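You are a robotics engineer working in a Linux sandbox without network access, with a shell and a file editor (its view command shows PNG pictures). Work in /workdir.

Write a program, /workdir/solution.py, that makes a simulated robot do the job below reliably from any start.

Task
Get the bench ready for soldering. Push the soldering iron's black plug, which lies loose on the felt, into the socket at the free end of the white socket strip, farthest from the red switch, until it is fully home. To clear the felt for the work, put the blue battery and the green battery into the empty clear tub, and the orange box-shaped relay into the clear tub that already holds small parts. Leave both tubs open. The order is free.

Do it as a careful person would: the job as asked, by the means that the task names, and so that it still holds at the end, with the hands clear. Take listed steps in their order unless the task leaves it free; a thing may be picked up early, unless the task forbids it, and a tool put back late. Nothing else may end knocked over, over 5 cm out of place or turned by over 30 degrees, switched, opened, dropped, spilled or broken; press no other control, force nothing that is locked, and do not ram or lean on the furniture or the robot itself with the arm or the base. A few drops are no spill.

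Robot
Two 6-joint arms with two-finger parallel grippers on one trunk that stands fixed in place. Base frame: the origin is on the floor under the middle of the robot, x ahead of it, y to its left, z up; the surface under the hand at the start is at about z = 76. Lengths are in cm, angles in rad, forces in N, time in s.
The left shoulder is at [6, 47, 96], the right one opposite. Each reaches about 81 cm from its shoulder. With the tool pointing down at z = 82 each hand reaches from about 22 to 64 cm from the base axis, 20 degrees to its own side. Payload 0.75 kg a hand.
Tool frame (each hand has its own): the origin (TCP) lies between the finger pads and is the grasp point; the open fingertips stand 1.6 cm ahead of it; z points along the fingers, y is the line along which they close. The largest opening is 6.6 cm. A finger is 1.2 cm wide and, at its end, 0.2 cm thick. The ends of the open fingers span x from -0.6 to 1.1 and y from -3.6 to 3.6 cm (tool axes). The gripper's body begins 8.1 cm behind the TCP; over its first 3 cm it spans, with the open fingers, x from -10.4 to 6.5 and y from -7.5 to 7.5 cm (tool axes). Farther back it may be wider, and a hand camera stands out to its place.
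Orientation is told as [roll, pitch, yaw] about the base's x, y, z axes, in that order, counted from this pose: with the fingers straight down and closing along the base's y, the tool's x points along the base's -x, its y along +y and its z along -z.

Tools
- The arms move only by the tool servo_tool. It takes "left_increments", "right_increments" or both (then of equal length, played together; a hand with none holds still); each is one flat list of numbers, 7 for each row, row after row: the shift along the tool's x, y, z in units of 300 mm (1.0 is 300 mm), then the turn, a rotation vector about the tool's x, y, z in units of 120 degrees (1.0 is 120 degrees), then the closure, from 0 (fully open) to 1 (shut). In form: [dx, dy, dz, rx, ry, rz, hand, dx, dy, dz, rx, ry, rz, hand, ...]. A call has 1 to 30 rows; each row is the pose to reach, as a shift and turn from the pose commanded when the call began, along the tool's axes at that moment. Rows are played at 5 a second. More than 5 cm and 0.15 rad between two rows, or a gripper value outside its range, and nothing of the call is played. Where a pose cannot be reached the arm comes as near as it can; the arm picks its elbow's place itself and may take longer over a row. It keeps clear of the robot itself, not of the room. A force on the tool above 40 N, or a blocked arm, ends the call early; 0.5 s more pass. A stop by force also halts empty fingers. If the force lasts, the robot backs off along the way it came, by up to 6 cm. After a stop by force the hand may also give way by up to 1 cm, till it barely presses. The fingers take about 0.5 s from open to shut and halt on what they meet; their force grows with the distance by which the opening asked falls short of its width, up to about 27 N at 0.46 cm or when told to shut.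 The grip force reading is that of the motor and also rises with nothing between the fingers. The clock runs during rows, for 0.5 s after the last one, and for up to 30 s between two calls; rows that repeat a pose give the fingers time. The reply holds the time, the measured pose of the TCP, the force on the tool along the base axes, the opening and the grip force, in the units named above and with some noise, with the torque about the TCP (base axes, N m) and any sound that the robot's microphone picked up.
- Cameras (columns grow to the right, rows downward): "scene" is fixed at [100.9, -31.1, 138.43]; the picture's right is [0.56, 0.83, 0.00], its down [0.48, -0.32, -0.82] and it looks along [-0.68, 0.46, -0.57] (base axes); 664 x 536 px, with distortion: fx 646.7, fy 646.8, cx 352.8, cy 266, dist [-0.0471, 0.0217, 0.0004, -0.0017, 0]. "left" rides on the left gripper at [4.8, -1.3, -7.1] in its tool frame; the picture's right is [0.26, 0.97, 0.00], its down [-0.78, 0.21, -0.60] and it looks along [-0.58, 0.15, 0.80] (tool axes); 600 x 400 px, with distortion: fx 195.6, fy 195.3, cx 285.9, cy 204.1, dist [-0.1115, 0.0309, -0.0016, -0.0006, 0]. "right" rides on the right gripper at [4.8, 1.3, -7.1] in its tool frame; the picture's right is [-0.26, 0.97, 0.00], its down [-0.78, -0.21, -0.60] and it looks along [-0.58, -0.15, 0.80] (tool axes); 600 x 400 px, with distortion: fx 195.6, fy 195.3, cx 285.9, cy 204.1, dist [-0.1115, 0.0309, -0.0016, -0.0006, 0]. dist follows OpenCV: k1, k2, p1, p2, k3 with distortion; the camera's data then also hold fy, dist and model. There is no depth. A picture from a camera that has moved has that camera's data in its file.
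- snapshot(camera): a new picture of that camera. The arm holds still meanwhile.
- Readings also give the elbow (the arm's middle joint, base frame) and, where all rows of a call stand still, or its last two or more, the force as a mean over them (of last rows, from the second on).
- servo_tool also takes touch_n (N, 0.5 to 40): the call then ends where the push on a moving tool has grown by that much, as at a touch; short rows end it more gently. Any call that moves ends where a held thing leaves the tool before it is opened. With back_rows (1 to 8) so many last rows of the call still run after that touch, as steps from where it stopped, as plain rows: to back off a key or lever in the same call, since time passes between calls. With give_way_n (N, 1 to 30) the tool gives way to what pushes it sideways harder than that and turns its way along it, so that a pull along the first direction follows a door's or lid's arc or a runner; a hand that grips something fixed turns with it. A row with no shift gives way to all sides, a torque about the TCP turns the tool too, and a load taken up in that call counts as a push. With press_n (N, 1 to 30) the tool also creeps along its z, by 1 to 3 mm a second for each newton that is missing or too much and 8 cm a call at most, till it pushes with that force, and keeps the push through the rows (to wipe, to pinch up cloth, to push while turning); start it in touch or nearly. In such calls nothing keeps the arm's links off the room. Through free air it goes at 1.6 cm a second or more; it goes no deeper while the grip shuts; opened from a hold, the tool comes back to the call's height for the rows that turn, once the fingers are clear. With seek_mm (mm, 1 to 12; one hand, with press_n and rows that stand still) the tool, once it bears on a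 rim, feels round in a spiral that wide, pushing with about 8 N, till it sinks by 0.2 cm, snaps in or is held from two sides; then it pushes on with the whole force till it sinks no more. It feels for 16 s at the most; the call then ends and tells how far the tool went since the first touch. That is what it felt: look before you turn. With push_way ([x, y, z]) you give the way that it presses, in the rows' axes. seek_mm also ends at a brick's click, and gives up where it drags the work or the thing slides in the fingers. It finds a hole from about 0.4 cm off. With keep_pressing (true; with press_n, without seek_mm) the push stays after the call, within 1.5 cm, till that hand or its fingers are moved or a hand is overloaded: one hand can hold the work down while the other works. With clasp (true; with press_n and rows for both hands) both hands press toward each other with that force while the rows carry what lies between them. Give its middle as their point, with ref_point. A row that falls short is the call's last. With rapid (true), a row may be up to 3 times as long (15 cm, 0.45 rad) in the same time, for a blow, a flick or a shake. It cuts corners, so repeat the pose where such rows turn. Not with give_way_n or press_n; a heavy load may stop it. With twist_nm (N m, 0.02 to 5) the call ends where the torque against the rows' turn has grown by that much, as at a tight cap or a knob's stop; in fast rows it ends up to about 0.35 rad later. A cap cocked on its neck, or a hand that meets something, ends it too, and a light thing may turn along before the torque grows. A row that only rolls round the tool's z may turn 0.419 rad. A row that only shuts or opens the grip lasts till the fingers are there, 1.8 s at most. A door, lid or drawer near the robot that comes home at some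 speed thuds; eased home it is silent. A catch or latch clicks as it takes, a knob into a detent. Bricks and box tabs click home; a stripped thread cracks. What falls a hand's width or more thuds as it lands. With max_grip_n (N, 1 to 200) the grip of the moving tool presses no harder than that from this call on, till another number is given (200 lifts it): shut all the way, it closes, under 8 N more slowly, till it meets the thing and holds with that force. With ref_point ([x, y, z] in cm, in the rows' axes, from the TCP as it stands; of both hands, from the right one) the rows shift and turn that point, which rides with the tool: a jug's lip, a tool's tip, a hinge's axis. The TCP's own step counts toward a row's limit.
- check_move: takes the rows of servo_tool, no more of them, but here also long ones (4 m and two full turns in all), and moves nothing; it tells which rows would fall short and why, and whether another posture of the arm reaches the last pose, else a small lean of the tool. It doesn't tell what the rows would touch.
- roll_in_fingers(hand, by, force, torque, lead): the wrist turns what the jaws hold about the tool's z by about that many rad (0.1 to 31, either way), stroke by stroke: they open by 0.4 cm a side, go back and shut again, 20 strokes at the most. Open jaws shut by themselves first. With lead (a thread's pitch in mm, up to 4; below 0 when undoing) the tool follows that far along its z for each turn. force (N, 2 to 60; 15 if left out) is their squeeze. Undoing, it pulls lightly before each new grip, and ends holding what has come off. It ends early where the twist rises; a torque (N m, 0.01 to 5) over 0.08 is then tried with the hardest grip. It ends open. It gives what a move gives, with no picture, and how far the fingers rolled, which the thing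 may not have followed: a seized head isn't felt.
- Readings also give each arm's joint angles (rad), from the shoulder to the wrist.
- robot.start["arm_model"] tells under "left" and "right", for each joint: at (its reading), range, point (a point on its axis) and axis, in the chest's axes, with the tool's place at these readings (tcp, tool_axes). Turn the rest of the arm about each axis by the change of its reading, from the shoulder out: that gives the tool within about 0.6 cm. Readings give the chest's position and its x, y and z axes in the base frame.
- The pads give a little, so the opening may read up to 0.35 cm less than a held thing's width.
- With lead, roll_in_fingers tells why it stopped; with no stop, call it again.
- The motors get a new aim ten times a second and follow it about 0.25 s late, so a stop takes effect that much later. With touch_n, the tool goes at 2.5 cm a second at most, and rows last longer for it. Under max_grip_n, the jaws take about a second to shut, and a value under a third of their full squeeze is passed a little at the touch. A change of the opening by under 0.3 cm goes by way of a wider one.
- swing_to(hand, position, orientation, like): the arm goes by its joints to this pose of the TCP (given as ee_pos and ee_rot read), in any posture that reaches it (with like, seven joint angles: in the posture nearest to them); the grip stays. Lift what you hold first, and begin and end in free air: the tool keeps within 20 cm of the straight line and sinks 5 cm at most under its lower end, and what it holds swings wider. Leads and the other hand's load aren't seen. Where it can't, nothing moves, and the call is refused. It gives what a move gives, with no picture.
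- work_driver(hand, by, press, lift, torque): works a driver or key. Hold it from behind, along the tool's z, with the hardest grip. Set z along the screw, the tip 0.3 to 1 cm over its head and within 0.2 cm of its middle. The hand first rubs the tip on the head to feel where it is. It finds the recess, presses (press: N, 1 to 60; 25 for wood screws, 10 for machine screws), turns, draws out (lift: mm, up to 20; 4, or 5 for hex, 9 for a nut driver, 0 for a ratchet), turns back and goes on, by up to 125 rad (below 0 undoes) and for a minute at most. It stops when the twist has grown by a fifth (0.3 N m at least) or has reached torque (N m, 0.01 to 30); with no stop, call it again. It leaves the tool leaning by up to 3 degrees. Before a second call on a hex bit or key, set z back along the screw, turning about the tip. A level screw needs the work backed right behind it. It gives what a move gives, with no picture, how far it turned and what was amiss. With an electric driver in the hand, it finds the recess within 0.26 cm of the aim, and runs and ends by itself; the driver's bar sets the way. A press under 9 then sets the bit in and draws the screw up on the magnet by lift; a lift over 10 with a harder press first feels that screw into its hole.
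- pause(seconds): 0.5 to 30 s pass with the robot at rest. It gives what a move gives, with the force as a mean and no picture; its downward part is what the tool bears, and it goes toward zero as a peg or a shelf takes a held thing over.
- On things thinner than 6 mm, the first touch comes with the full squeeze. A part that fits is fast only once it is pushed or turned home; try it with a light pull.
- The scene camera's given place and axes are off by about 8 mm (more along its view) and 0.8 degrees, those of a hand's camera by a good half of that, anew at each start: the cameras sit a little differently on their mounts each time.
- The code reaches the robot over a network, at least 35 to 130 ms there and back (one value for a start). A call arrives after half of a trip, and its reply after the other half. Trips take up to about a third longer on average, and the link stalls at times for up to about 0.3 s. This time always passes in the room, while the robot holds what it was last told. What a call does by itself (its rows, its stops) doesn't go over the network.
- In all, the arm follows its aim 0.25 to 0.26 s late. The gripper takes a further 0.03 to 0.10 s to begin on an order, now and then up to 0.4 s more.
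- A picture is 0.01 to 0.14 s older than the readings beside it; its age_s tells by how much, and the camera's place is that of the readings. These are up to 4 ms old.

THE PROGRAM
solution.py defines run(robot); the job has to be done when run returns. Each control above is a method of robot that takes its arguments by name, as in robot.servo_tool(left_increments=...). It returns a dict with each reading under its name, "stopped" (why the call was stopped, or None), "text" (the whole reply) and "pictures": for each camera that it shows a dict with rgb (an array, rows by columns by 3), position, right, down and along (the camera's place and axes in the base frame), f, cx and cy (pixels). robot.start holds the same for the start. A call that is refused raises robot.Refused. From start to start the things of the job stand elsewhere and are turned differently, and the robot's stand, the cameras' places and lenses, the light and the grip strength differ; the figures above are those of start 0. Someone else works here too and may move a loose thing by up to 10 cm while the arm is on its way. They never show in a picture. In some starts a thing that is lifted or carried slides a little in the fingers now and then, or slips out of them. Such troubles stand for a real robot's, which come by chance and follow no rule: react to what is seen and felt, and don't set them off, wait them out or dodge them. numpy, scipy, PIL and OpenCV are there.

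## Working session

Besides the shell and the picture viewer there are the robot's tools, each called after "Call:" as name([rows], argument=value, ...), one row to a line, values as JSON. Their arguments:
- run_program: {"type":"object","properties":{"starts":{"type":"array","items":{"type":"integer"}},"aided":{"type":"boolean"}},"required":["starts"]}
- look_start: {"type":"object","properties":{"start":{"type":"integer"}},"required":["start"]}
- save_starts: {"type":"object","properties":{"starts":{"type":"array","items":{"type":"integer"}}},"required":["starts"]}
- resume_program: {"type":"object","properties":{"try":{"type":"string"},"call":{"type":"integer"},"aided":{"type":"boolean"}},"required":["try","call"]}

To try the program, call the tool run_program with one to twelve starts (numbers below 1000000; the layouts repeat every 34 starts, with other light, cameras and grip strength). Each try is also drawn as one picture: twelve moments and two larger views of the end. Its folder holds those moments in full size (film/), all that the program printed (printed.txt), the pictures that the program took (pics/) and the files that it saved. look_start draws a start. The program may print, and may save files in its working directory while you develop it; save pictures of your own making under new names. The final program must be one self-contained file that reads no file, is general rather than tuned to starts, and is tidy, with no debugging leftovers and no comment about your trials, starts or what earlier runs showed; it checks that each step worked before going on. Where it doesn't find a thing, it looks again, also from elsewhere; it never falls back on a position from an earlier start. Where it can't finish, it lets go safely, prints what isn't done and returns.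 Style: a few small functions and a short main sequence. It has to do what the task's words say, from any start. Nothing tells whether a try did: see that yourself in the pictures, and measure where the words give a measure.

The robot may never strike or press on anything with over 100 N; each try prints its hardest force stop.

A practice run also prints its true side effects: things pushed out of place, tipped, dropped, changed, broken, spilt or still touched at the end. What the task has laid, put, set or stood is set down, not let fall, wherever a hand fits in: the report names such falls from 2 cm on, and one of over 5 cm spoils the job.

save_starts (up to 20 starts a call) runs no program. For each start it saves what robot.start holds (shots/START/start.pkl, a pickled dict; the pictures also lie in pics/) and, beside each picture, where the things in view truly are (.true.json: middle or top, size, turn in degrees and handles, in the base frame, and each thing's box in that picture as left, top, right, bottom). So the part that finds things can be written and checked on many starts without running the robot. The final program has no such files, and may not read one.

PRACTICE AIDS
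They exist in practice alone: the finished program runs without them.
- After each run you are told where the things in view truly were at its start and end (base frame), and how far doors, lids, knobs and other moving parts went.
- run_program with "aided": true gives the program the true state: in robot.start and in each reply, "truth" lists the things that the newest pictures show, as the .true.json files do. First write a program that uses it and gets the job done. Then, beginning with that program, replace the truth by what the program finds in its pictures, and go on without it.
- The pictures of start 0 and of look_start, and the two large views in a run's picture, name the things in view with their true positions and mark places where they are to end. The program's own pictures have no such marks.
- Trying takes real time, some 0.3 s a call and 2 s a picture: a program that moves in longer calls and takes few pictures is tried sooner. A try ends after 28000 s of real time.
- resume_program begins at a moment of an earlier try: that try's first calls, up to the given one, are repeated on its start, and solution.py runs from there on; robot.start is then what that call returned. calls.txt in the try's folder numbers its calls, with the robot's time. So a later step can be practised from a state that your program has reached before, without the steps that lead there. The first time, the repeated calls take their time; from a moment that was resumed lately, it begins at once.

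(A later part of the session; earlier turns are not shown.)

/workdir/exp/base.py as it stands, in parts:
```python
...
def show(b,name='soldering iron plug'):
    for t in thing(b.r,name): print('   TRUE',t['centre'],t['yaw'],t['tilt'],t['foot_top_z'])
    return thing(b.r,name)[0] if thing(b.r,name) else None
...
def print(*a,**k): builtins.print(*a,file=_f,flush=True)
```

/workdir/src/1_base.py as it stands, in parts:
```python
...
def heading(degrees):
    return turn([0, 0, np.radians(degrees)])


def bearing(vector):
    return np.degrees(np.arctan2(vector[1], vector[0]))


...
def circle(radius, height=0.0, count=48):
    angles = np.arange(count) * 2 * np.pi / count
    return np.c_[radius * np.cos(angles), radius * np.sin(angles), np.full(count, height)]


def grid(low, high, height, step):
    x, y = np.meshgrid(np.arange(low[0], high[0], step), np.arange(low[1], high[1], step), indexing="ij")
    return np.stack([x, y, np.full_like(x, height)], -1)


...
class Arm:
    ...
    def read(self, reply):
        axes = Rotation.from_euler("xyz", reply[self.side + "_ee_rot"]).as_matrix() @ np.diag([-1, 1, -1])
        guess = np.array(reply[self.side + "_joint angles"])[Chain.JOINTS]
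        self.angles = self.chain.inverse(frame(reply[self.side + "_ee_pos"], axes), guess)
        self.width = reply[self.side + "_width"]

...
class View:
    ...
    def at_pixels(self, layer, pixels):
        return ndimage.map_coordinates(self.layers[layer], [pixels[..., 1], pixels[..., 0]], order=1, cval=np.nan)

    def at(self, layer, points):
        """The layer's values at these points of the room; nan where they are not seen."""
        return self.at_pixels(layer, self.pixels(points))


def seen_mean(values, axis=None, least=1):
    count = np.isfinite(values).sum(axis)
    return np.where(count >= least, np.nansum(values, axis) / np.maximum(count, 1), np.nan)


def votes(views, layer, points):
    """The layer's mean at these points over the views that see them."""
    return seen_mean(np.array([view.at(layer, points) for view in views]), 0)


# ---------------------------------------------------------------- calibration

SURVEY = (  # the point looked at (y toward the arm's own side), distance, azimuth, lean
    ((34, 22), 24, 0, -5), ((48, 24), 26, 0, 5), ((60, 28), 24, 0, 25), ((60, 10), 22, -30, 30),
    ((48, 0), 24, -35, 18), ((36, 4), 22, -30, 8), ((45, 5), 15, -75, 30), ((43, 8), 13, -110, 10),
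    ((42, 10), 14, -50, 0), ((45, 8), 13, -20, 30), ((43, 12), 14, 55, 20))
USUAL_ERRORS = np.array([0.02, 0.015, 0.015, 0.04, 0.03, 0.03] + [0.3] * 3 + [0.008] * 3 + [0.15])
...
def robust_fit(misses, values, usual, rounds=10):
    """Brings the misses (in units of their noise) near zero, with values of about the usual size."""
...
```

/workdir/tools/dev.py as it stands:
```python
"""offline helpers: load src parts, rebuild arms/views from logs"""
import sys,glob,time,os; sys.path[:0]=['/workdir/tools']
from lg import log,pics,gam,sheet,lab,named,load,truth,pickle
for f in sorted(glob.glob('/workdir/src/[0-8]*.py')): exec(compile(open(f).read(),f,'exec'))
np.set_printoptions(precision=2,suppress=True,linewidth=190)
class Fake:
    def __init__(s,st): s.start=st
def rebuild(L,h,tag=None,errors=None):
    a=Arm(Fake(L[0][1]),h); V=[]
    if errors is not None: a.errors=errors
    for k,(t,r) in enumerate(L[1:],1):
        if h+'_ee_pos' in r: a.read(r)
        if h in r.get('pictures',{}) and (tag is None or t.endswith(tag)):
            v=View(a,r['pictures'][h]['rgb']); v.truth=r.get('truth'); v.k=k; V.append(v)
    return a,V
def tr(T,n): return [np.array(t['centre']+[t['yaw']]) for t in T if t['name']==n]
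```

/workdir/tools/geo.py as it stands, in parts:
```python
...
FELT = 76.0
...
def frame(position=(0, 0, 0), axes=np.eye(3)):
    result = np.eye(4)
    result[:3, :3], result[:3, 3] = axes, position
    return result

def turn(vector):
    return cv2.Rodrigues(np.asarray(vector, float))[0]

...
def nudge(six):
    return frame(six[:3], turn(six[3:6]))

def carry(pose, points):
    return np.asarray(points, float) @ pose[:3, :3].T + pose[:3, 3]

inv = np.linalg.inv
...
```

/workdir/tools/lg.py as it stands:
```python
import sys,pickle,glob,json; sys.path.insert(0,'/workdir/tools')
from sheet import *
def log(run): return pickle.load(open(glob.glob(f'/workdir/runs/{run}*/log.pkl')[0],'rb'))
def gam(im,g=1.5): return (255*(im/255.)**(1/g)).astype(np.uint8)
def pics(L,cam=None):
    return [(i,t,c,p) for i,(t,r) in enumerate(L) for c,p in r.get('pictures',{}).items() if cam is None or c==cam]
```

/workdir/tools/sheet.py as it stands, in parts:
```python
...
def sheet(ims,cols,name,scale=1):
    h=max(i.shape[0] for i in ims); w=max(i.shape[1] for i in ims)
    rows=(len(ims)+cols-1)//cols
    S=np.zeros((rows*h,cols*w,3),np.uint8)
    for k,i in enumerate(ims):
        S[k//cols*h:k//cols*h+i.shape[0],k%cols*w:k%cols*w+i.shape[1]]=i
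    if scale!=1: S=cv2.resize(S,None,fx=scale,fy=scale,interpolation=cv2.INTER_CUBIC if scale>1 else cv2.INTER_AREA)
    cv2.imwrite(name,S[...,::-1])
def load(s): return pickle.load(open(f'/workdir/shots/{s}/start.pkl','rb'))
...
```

View /workdir/view/a.png

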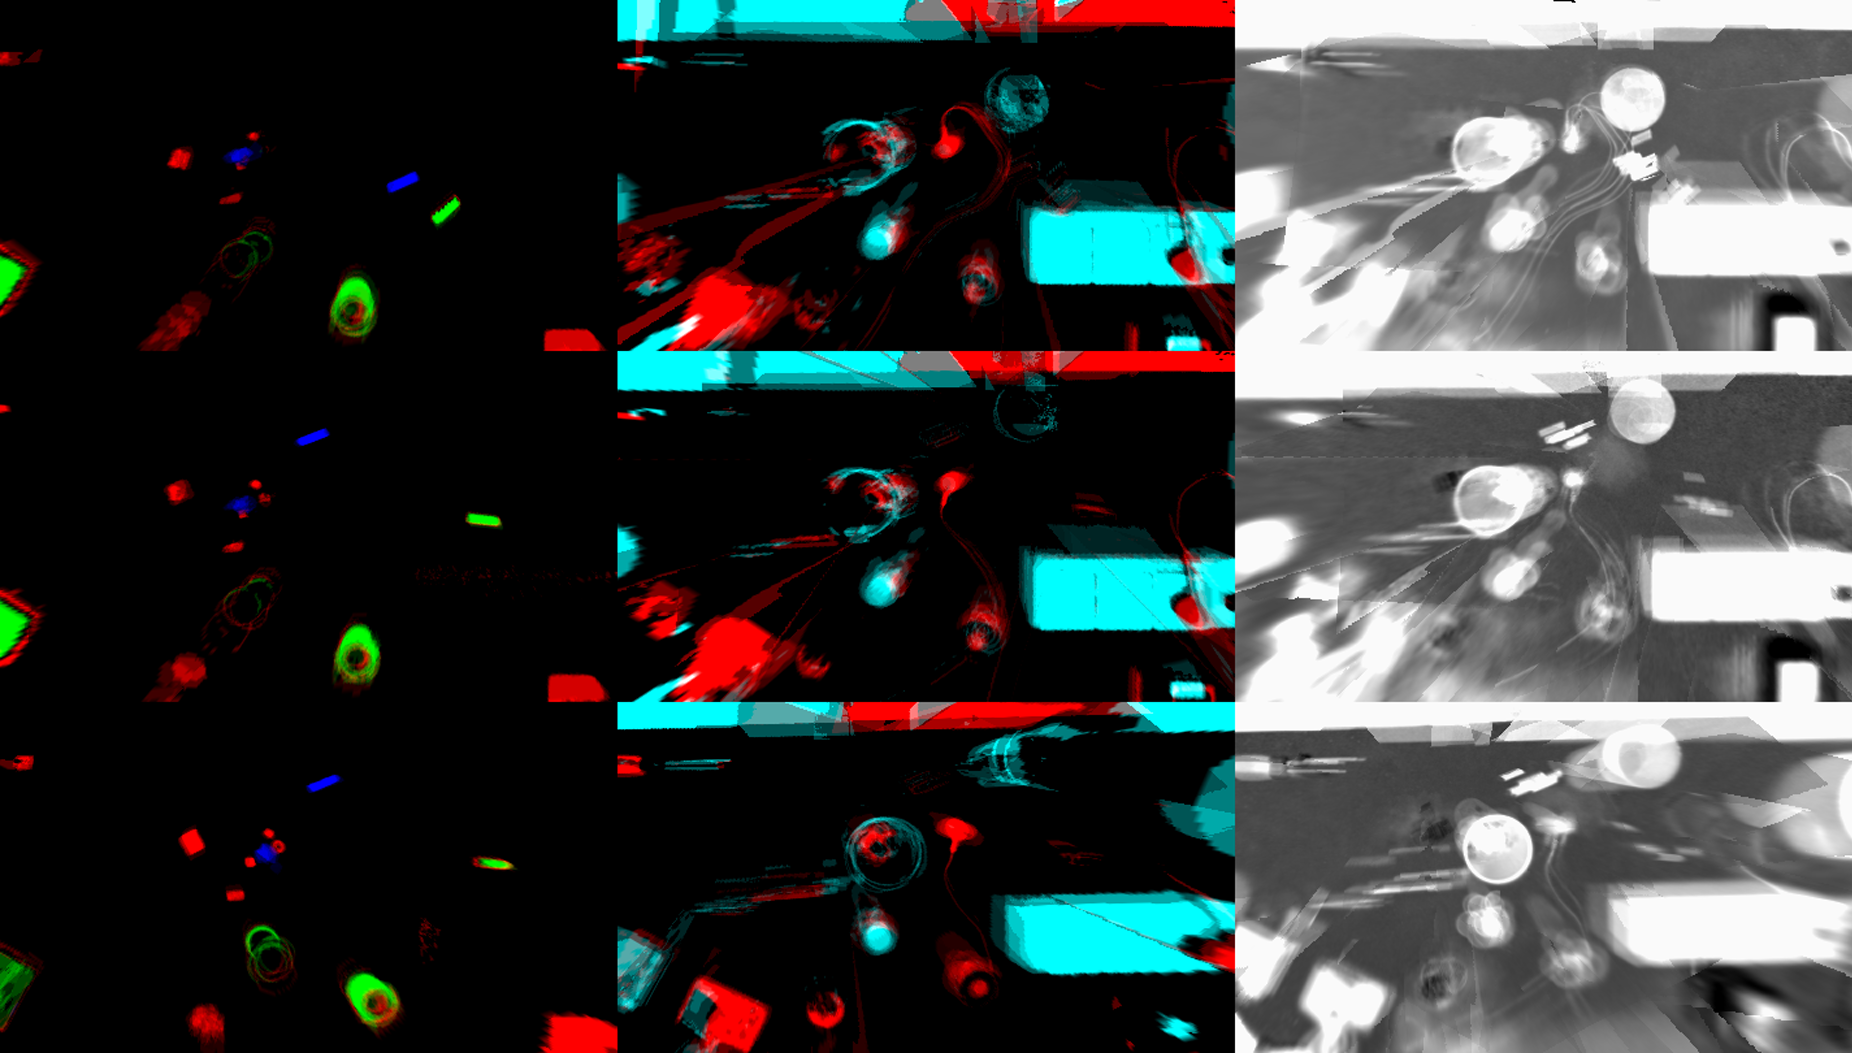

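```bash
cd /workdir; cat > src/2_find.py <<'E'


# ---------------------------------------------------------------- finding things

Part = namedtuple("Part", "name colour size tub")
PARTS = (Part("blue battery", "blue", (5.0, 1.4, 1.4), "empty tub"),
         Part("green battery", "green", (5.0, 1.4, 1.4), "empty tub"),
         Part("relay", "orange", (2.9, 2.9, 2.0), "parts tub"))
TUB_RIM, TUB_FOOT, TUB_HEIGHT = 4.9, 3.5, 5.5
PLATE, PITCH, RING = 4.0, 8.8, 2.475    # the sockets' height, their spacing, the ring round each
PIN, PLUG_TOP, SLEEVE = 1.7, 4.2, 3.3   # heights above the pins' tips
WHOLE_BENCH = ((26, -55), (78, 56))


def around(pose, radius):
    return pose[:2, 3] - radius, pose[:2, 3] + radius


def disc(radius):
    return cv2.getStructuringElement(cv2.MORPH_ELLIPSE, (2 * round(radius) + 1,) * 2)


def patches(mask, points):
    """For each patch of a mask on a grid: its pose (x along its length), length, width and area."""
    labels, count = ndimage.label(mask)
    step = points[1, 0, 0] - points[0, 0, 0]
    for label in range(1, count + 1):
        cells = points[labels == label]
        middle, sides, angle = cv2.minAreaRect(cells[:, :2].astype(np.float32))
        pose = frame((*middle, cells[0, 2]), heading(angle + 90 * (sides[0] < sides[1])))
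        yield pose, max(sides) + step, min(sides) + step, len(cells) * step ** 2


def find_part(part, views, region):
    """The pose of the patch that has the part's colour and size and lies apart from other things."""
    length, width, height = part.size
    points = grid(*region, FELT + height / 2, 0.12)
    mask = np.uint8(votes(views, part.colour, points) > 0.55)
    mask = cv2.morphologyEx(cv2.morphologyEx(mask, cv2.MORPH_CLOSE, disc(1)), cv2.MORPH_OPEN, disc(3))
    best, least = None, 0.9
    for pose, long, wide, area in patches(mask, points):
        felt = seen_mean(votes(views, "felt", carry(pose, circle(1.0) * (length / 2 + 1.3, width / 2 + 1.3, 0))))
        misfit = 1.5 * abs(long / length - 1) + abs(wide / width - 1) + 1 - area / (long * wide) + 0.4 * (1 - felt)
        if misfit < least:
            best, least = pose, misfit
    return best


def find_tubs(views, region):
    """The poses of the tubs by name; their walls lie like a pale veil over the felt."""
    step = 0.2
    points = grid(region[0] - np.float64(6), region[1] + np.float64(6), FELT + TUB_HEIGHT, step)
    veil = np.minimum(votes(views, "veil", points), 0.9)
    rises = []
    for way in circle(1 / step, count=36)[:, :2]:
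        inner, outer = (ndimage.shift(veil, -np.round(way * radius), order=0, cval=np.nan)
                        for radius in (TUB_RIM - 0.35, TUB_RIM + 0.35))
        rises.append(np.clip((inner - outer) / 0.12, -1, 1))
    score = ndimage.gaussian_filter(np.nan_to_num(seen_mean(np.array(rises), 0, least=18)), 1)
    peaks = (score == ndimage.maximum_filter(score, int(16 / step))) & (score > 0.5)
    tubs = {}
    for x, y, _ in points[peaks][np.argsort(score[peaks])]:
        floor = np.concatenate([circle(radius, FELT + 1.3) for radius in (1.2, 2.2, 3.0)]) + (x, y, 0)
        filled = seen_mean(votes(views, "dark", floor)) > 0.15
        tubs["parts tub" if filled else "empty tub"] = frame((x, y, FELT))
    return tubs


def find_strip(views):
    """The rough pose of the socket farthest from the switch; its y points along the strip."""
    points = grid(*WHOLE_BENCH, FELT + PLATE, 0.25)
    white = np.uint8(votes(views, "white", points) > 0.6)
    solid = ndimage.binary_fill_holes(cv2.morphologyEx(white, cv2.MORPH_CLOSE, disc(5)))
    solid = cv2.morphologyEx(np.uint8(solid), cv2.MORPH_OPEN, disc(10))
    red = points[(votes(views, "felt", points) > 0.5) & (cv2.erode(solid, disc(4)) > 0)]
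    for pose, length, width, area in patches(solid, points):
        switch = carry(inv(pose), red)
        switch = switch[(abs(switch[:, 0]) < length / 2) & (abs(switch[:, 1]) < width / 2), 0]
        if length > 3.4 * PITCH and 7.5 < width < 13 and len(switch) > 10:
            inward = pose @ frame(axes=heading(-90 if np.median(switch) > 0 else 90))
            return inward @ frame((0, 5.3 - length / 2, 0))
    return None


def find_socket(views, guess):
    """The socket's exact pose, from the thin rings round it and its neighbour; None if they don't show."""
    lines = [np.clip(cv2.morphologyEx(np.nan_to_num(view.layers["light"]), cv2.MORPH_BLACKHAT, disc(3)), 0, 0.25)
             * (np.nan_to_num(view.layers["white"]) > 0) for view in views]
    lines = [cv2.GaussianBlur(line, (0, 0), 0.8) for line in lines]
    rings = np.r_[circle(RING, count=90), circle(RING, count=90) + (0, PITCH, 0)]

    def pose_of(values):
        return guess @ frame(values[:3], heading(values[3]))

    def faintness(values):
        pixels = [view.pixels(carry(pose_of(values), rings)) for view in views]
        return -np.mean([ndimage.map_coordinates(line, spots.T[::-1], order=1) for line, spots in zip(lines, pixels)])

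    shifts = np.arange(-1.6, 1.7, 0.2)
    start = min(itertools.product(shifts, shifts, (-0.2, 0.2), (-3, -1, 1, 3)), key=faintness)
    simplex = start + np.r_[np.zeros((1, 4)), np.diag([0.1, 0.1, 0.1, 1])]
    fit = minimize(faintness, start, method="Nelder-Mead", options={"initial_simplex": simplex, "xatol": 0.003})
    beside = np.mean([faintness(fit.x + (x, y, 0, 0)) for x, y, _ in circle(0.5, count=8)])
    return pose_of(fit.x) if fit.fun < 1.8 * beside else None


# The plug's frame: the origin between the pins' tips, z up its axis, x along the cord's sleeve.
PLUG_PROFILE = ((1.75, PIN), (1.8, 1.9), (1.8, 2.5), (1.7, 3.1), (1.5, 3.65), (1.15, PLUG_TOP))
PLUG_BODY = np.concatenate([circle(radius, height) for radius, height in PLUG_PROFILE])
PLUG_SLEEVE = np.concatenate([circle(0.45, along, 16)[:, ::-1] for along in (1.4, 3.3)]) + (0, 0, SLEEVE)


def plug_outline(view, pose):
    """Points on the plug's outline in this view (plug frame), with their outward directions in the picture."""
    shapes = [view.pixels(carry(pose, part)).astype(np.float32) for part in (PLUG_BODY, PLUG_SLEEVE)]
    points, normals = [], []
    for part, pixels, other in zip((PLUG_BODY, PLUG_SLEEVE), shapes, shapes[::-1]):
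        order, other = cv2.convexHull(pixels, returnPoints=False)[:, 0], cv2.convexHull(other)
        lengths = np.r_[0, np.cumsum(norm(pixels[np.roll(order, -1)] - pixels[order], axis=1))]
        for distance in np.arange(0, lengths[-1], 2.0):
            edge = np.searchsorted(lengths, distance, "right") - 1
            a, b = order[edge], order[(edge + 1) % len(order)]
            share, along = (distance - lengths[edge]) / (lengths[edge + 1] - lengths[edge]), pixels[b] - pixels[a]
            point = part[a] + share * (part[b] - part[a])
            at_cord = part is PLUG_SLEEVE and point[0] > PLUG_SLEEVE[:, 0].max() - 0.05
            if not at_cord and cv2.pointPolygonTest(other, (pixels[a] + share * along).tolist(), True) < -2:
                points.append(point)
                normals.append((along[1], -along[0]) / norm(along))
    return np.reshape(points, (-1, 3)), np.reshape(normals, (-1, 2))


def plug_edges(view, pose, search):
    """The outline's points, their directions, and the pixels nearby where dark gives way to bright."""
    points, normals = plug_outline(view, pose)
    pixels, offsets = view.pixels(carry(pose, points)), np.arange(-search - 2, search + 2.1, 0.25)
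    red = view.at_pixels("red", pixels[:, None] + offsets[:, None] * normals[:, None])
    seen = np.isfinite(red).all(1)
    points, normals, pixels, red = points[seen], normals[seen], pixels[seen], red[seen]
    rise = np.where(red[:, :-16] < 0.6, ndimage.gaussian_filter1d(red, 3, order=1)[:, 8:-8] * 4, 0)
    steepest = rise.argmax(1)[:, None] if len(rise) else np.zeros((0, 1), int)
    weights = np.maximum(rise - 0.6 * rise.max(1, keepdims=True), 0) * (abs(np.arange(rise.shape[1]) - steepest) < 7)
    edges = pixels + normals * (weights @ offsets[8:-8] / (weights.sum(1) + 1e-9))[:, None]
    return points, normals, np.where(rise.max(1, keepdims=True) > 0.05, edges, np.nan)


def fit_plug(views, guess, slack=(1.0, 0.3), searches=(6, 4, 2.5, 2)):
    """Fits the plug's outline to the pictures, within a slack (cm, rad) of the guess.

    Returns its pose and the share of the outline that lies on an edge."""
    middle = frame((0, 0, 2.8))
    values, usual = np.zeros(6), np.repeat(slack, 3)

    def pose_of(values):
        return guess @ middle @ nudge(values) @ inv(middle)

    def misses(values):
        return np.concatenate([np.nan_to_num(((view.pixels(carry(pose_of(values), points)) - edges) * normals).sum(1), nan=9)
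                               for view, (points, normals, edges) in zip(views, found)]) / 0.7

    for search in searches:
        found = [plug_edges(view, pose_of(values), search) for view in views]
        values, miss = robust_fit(misses, values, usual, rounds=7)
    return pose_of(values), (abs(miss) < 1.2).sum() / max(len(miss), 25)


def plug_guesses(views, spot):
    """The standing pose and the lying poses at this spot that cover the dark pixels best."""
    inside = np.r_[PLUG_BODY[::7] * (0.85, 0.85, 1), np.linspace((2, 0, SLEEVE), (3.8, 0, SLEEVE), 20)]
    centred = frame((0, 0, -2.9))
    standing = [frame((*spot, FELT), heading(yaw)) for yaw in range(0, 360, 12)]
    lying = [frame((*spot, FELT + 1.8), heading(yaw) @ turn([0, np.radians(tilt), 0]) @ heading(roll)) @ centred
             for yaw in range(0, 360, 30) for tilt in (55, 95) for roll in range(60, 301, 30)]
    for poses, count in ((standing, 1), (lying, 3)):
        cover = seen_mean(votes(views, "dark", np.array([carry(pose, inside) for pose in poses])), 1)
        yield from (poses[k] for k in np.argsort(-np.nan_to_num(cover))[:count])


def dark_spots(views, region):
    """Places with a dark lump of the plug's size, the likeliest first."""
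    step = 0.2
    points = grid(*region, FELT + 2.6, step)
    dark = np.nan_to_num(votes(views, "dark", points)).astype(np.float32)
    core, near, wide = (cv2.filter2D(dark, -1, disc(radius / step).astype(np.float32)) for radius in (1.4, 2.8, 3.8))
    score = core / disc(1.4 / step).sum() - 1.5 * (wide - near) / (disc(3.8 / step).sum() - disc(2.8 / step).sum())
    peaks = (score == ndimage.maximum_filter(score, 21)) & (score > 0.3)
    return points[peaks][np.argsort(-score[peaks]), :2]
E
cat > /tmp/t.py <<'E'
exec(open('/workdir/tools/dev.py').read())
def sh(p): return None if p is None else np.r_[p[:3,3],bearing(p[:3,0]),np.degrees(np.arccos(p[2,2]))]
for run in ('009_start34','009_start39','009_start46'):
  L=log(run); T=L[0][1]['truth']; print(run,[tr(T,n) for n in ('penlight battery','orange power relay','lidded spare tub','clear parts tub','soldering iron plug')])
  for h in ('left','right'):
    a,V=rebuild(L,h,'survey',pickle.load(open(f'/workdir/view/err_{run}_{h}.pkl','rb'))); V=[V[k] for k in (0,2,4,5,3,1,6,7,9,10,12)]
    t=time.time(); print(h,[sh(find_part(p,V,WHOLE_BENCH)) for p in PARTS],round(time.time()-t,1))
    t=time.time(); tubs=find_tubs(V,WHOLE_BENCH); print('  ',{k:(p[:2,3],round(float(seen_mean(votes(V,'dark',carry(p,np.concatenate([circle(r,1.3) for r in (1.2,2.2,3)]))))),2)) for k,p in tubs.items()},round(time.time()-t,1))
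    t=time.time(); S=find_strip(V); sp=dark_spots(V,WHOLE_BENCH); print('  ',sh(S),sp.tolist() and sp.round(1).tolist(),round(time.time()-t,1))
    if h=='left':
      a,C=rebuild(L,h,'cal',a.errors)
      for k in (0,3,6,9): t=time.time(); print('    sock',sh(find_socket(C[k:k+2],S)),round(time.time()-t,1))
      for s in sp[:3]:
        t=time.time(); print('    plug',[(sh(p),round(float(q),2)) for p,q in (fit_plug(V,g) for g in plug_guesses(V,s))][:2],round(time.time()-t,1))
E
python /tmp/t.py
```

```text
009_start34 [[array([ 53.5,  12.3,  76.7, 114. ]), array([ 57.8,  18.9,  76.7, -49. ])], [array([ 49.8, -21.1,  77. , -20. ])], [array([ 40.9,  11.3,  78.7, -43. ])], [array([ 49. , -11. ,  78.8,  90. ])], [array([ 47.5,   0.8,  78.2, -87. ])]]
left [array([ 53.97,  11.78,  76.7 , 113.5 ,   0.  ]), array([ 58.4 ,  18.5 ,  76.7 , 133.15,   0.  ]), array([ 50.47, -22.38,  77.  , 153.44,   0.  ])] 1.5
   {'empty tub': (array([41. , 11.2]), 0.0)} 0.4
   [64.12 18.68 80.    0.    0.  ] [[48.2, 0.8], [62.2, -7.8], [28.8, 55.8], [67.6, 37.8], [67.0, 5.8], [28.6, 46.8], [71.6, 4.4], [65.6, -47.8], [49.4, -17.0], [27.6, -46.2], [36.2, -49.6], [77.8, 29.0]] 0.4
    sock [65.44 18.73 80.02 -0.41  0.  ] 0.4
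    sock [65.39 18.69 80.07 -0.36  0.  ] 0.4
    sock [65.43 18.7  80.03 -0.24  0.  ] 0.4
    sock [65.43 18.66 80.   -0.34  0.  ] 0.4
    plug [(array([ 48.39,   0.52,  75.78, 178.88,   6.05]), 0.73), (array([ 48.22,  -2.09,  78.54, 169.74,  91.99]), 0.51)] 1.0
    plug [(array([ 63.49,  -8.37,  74.33, 155.99,  31.36]), 0.44), (array([ 65.23,  -7.09,  77.48, -20.54, 101.83]), 0.38)] 0.9
    plug [(array([  28.01,   55.77,   76.12, -107.65,    9.91]), 0.11), (array([ 29.99,  54.2 ,  75.8 , -75.1 ,  53.35]), 0.02)] 0.9
right [array([ 54.22,  13.11,  76.7 , 113.2 ,   0.  ]), None, array([ 36.02, -46.66,  77.  ,  90.  ,   0.  ])] 1.2
   {'parts tub': (array([ 72.2, -36.2]), 0.59), 'empty tub': (array([41.6, 10.8]), 0.01)} 0.4
   None [[48.8, 1.2], [70.8, -37.8], [47.8, -12.0], [37.0, -49.8], [69.8, 49.0], [68.6, 44.8], [68.4, 2.4], [61.2, -10.4], [77.8, -19.8], [77.8, 26.6], [44.0, 2.6], [72.6, 5.0]] 0.4
009_start39 [[array([  47.1,    2.6,   76.7, -167. ]), array([51.2, 14.1, 76.7, 83. ])], [array([ 33.6, -23.3,  77. ,  54. ])], [array([ 38.9,  21.2,  78.7, -12. ])], [array([ 49. , -11. ,  78.8,  90. ])], [array([ 57.8,   7. ,  78.1, 124. ])]]
left [array([46.46,  1.93, 76.7 , 11.31,  0.  ]), array([50.6 , 13.46, 76.7 , 82.41,  0.  ]), None] 1.2
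   {'empty tub': (array([38.2, 20.4]), 0.0)} 0.4
   [63.25 18.18 80.    0.    0.  ] [[56.2, 6.0], [60.4, -8.4], [70.6, 4.2], [67.8, -45.0], [66.8, 37.4], [26.0, 1.2], [58.6, 37.8], [66.0, 5.2], [26.6, -36.8], [63.2, -46.2], [26.0, -46.2], [46.6, -10.8], [74.6, -21.4], [68.4, -35.4], [26.0, -5.4]] 0.3
    sock [64.41 18.18 80.01 -0.68  0.  ] 0.4
    sock [64.38 18.19 80.03 -0.74  0.  ] 0.4
    sock [64.38 18.16 80.01 -0.76  0.  ] 0.4
    sock [64.4  18.18 80.02 -0.78  0.  ] 0.4
    plug [(array([56.3 ,  5.59, 75.89, 30.71,  5.53]), 0.69), (array([ 58.43,   7.45,  77.29, 116.64,  71.19]), 0.43)] 1.0
    plug [(array([  63.08,  -10.95,   76.18, -162.28,   60.24]), 0.28), (array([ 63.18,  -8.02,  77.82,  66.39, 109.99]), 0.39)] 0.9
    plug [(array([ 70.97,   4.1 ,  76.21, 175.94,   3.59]), 0.41), (array([ 71.44,   6.36,  75.73, -14.78,  71.28]), 0.19)] 1.0
right [array([47.04,  2.79, 76.7 , 14.04,  0.  ]), array([50.96, 14.96, 76.7 , 83.66,  0.  ]), array([ 34.94, -47.2 ,  77.  ,  90.  ,   0.  ])] 1.2
   {'empty tub': (array([ 56.6, -59.2]), 0.0), 'parts tub': (array([ 71.8, -35. ]), 0.57)} 0.4
   None [[35.0, -50.4], [56.8, 6.6], [67.4, 44.6], [46.8, -12.4], [69.8, -37.4], [60.0, -11.2], [75.4, -20.0], [70.0, 52.4], [71.2, 4.6], [67.2, 1.6], [77.8, -36.6], [73.8, -30.4], [28.2, -15.8], [66.2, 49.4]] 0.3
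009_start46 [[array([ 39.3,  -1.8,  76.7, -69. ]), array([52.1, 24. , 76.7, 83. ])], [array([ 47.6, -21.8,  77. ,  26. ])], [array([35.4, 12.7, 78.7, 37. ])], [array([ 49. , -11. ,  78.8,  90. ])], [array([47.1,  0.8, 78.1, 74. ])]]
left [array([ 39.2 ,  -1.98,  76.7 , 111.25,   0.  ]), array([51.87, 24.37, 76.7 , 83.66,  0.  ]), array([ 47.54, -22.84,  77.  ,  90.  ,   0.  ])] 1.3
   {'empty tub': (array([35.2, 12.6]), 0.0)} 0.4
   [63.25 19.18 80.    0.    0.  ] [[46.0, 1.2], [61.4, -7.4], [75.2, -20.4], [66.6, 38.4], [71.2, 5.0], [69.2, -43.4], [35.8, -49.6], [65.4, -46.2], [66.8, 7.0], [29.0, -35.4], [46.0, -6.8], [47.4, -9.8], [58.6, 38.6]] 0.4
    sock [64.69 19.21 80.    0.12  0.  ] 0.4
    sock [64.7  19.18 80.    0.16  0.  ] 0.4
    sock [64.69 19.19 79.97  0.09  0.  ] 0.4
    sock [64.75 19.21 79.96  0.21  0.  ] 0.5
    plug [(array([ 46.19,   1.23,  75.8 , -12.58,   6.46]), 0.75), (array([ 45.17,  -1.52,  77.61, 164.8 ,  78.3 ]), 0.47)] 1.1
    plug [(array([ 62.7 ,  -7.76,  74.31, 132.73,  36.96]), 0.45), (array([60.03, -8.81, 75.54, 18.85, 48.87]), 0.32)] 0.9
    plug [(array([  75.11,  -20.08,   74.75, -139.6 ,   28.91]), 0.37), (array([ 74.53, -22.7 ,  76.52,  42.64,  65.94]), 0.19)] 0.9
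right [array([ 38.38,  -0.25,  76.7 , 111.8 ,   0.  ]), array([50.81, 26.3 , 76.7 , 82.88,  0.  ]), array([ 47.49, -20.58,  77.  ,  26.57,   0.  ])] 1.4
   {'empty tub': (array([ 58.8, -61. ]), 0.0), 'parts tub': (array([ 66.2, -47.6]), 0.17)} 0.4
   None [[45.8, 2.2], [35.6, -49.4], [75.2, -18.2], [46.6, -11.2], [69.8, -36.4], [65.6, 44.8], [59.8, -10.0], [26.0, 19.2], [66.8, 3.0], [26.4, 29.4], [74.0, -28.8]] 0.4
```

```bash
cd /workdir; python - <<'E'
import re
p='src/1_base.py'; s=open(p).read()
old=s[s.index('def votes('):s.index('# ---------------------------------------------------------------- calibration')]
new='''def votes(views, layer, points):
    """The layer's mean at these points; views count the more, the steeper they look down on them."""
    total = weights = 0
    for view in views:
        values, rays = view.at(layer, points), view.pose[:3, 3] - points
        weight = np.isfinite(values) * (rays[..., 2] / norm(rays, axis=-1)) ** 4
        total, weights = total + weight * np.nan_to_num(values), weights + weight
    return np.where(weights > 0.06, total / np.maximum(weights, 0.06), np.nan)


'''
open(p,'w').write(s.replace(old,new))
E
cat > /tmp/t.py <<'E'
exec(open('/workdir/tools/dev.py').read())
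ims=[]
for run in ('009_start34','009_start39','009_start46'):
  L=log(run); T=L[0][1]['truth']; h='right'
  a,V=rebuild(L,h,'survey',pickle.load(open(f'/workdir/view/err_{run}_{h}.pkl','rb'))); V=[V[k] for k in (0,2,4,5,3,1,6,7,9,10,12)]
  G=lambda z:grid((26,-52),(62,20),z,.12)
  im=np.nan_to_num(np.stack([votes(V,'orange',G(77)),votes(V,'felt',G(77))*.3,votes(V,'dark',G(77))],-1))*255
  im3=np.nan_to_num(np.clip(votes(V,'veil',G(81.5))-.3,0,1))[...,None].repeat(3,2)*255
  im2=np.nan_to_num(np.clip(votes(V[3:5],'veil',G(81.5))-.3,0,1))[...,None].repeat(3,2)*255
  ims+=[im,im3,im2]
  c=tr(T,'clear parts tub')[0]
  print(np.array([seen_mean(votes(V,'veil',circle(r,81.5)+[c[0],c[1],0])) for r in np.arange(3,6,.2)]))
sheet([i.astype(np.uint8) for i in ims],3,'/workdir/view/a.png',1)
E
python /tmp/t.py
```

```text
[0.96 0.93 0.91 0.91 0.92 0.96 0.97 0.93 0.88 0.85 0.82 0.79 0.75 0.72 0.69]
[0.81 0.78 0.76 0.75 0.74 0.74 0.74 0.76 0.81 0.85 0.83 0.76 0.65 0.54 0.49]
[0.81 0.79 0.79 0.81 0.8  0.77 0.74 0.71 0.7  0.68 0.67 0.66 0.64 0.63 0.61]
```

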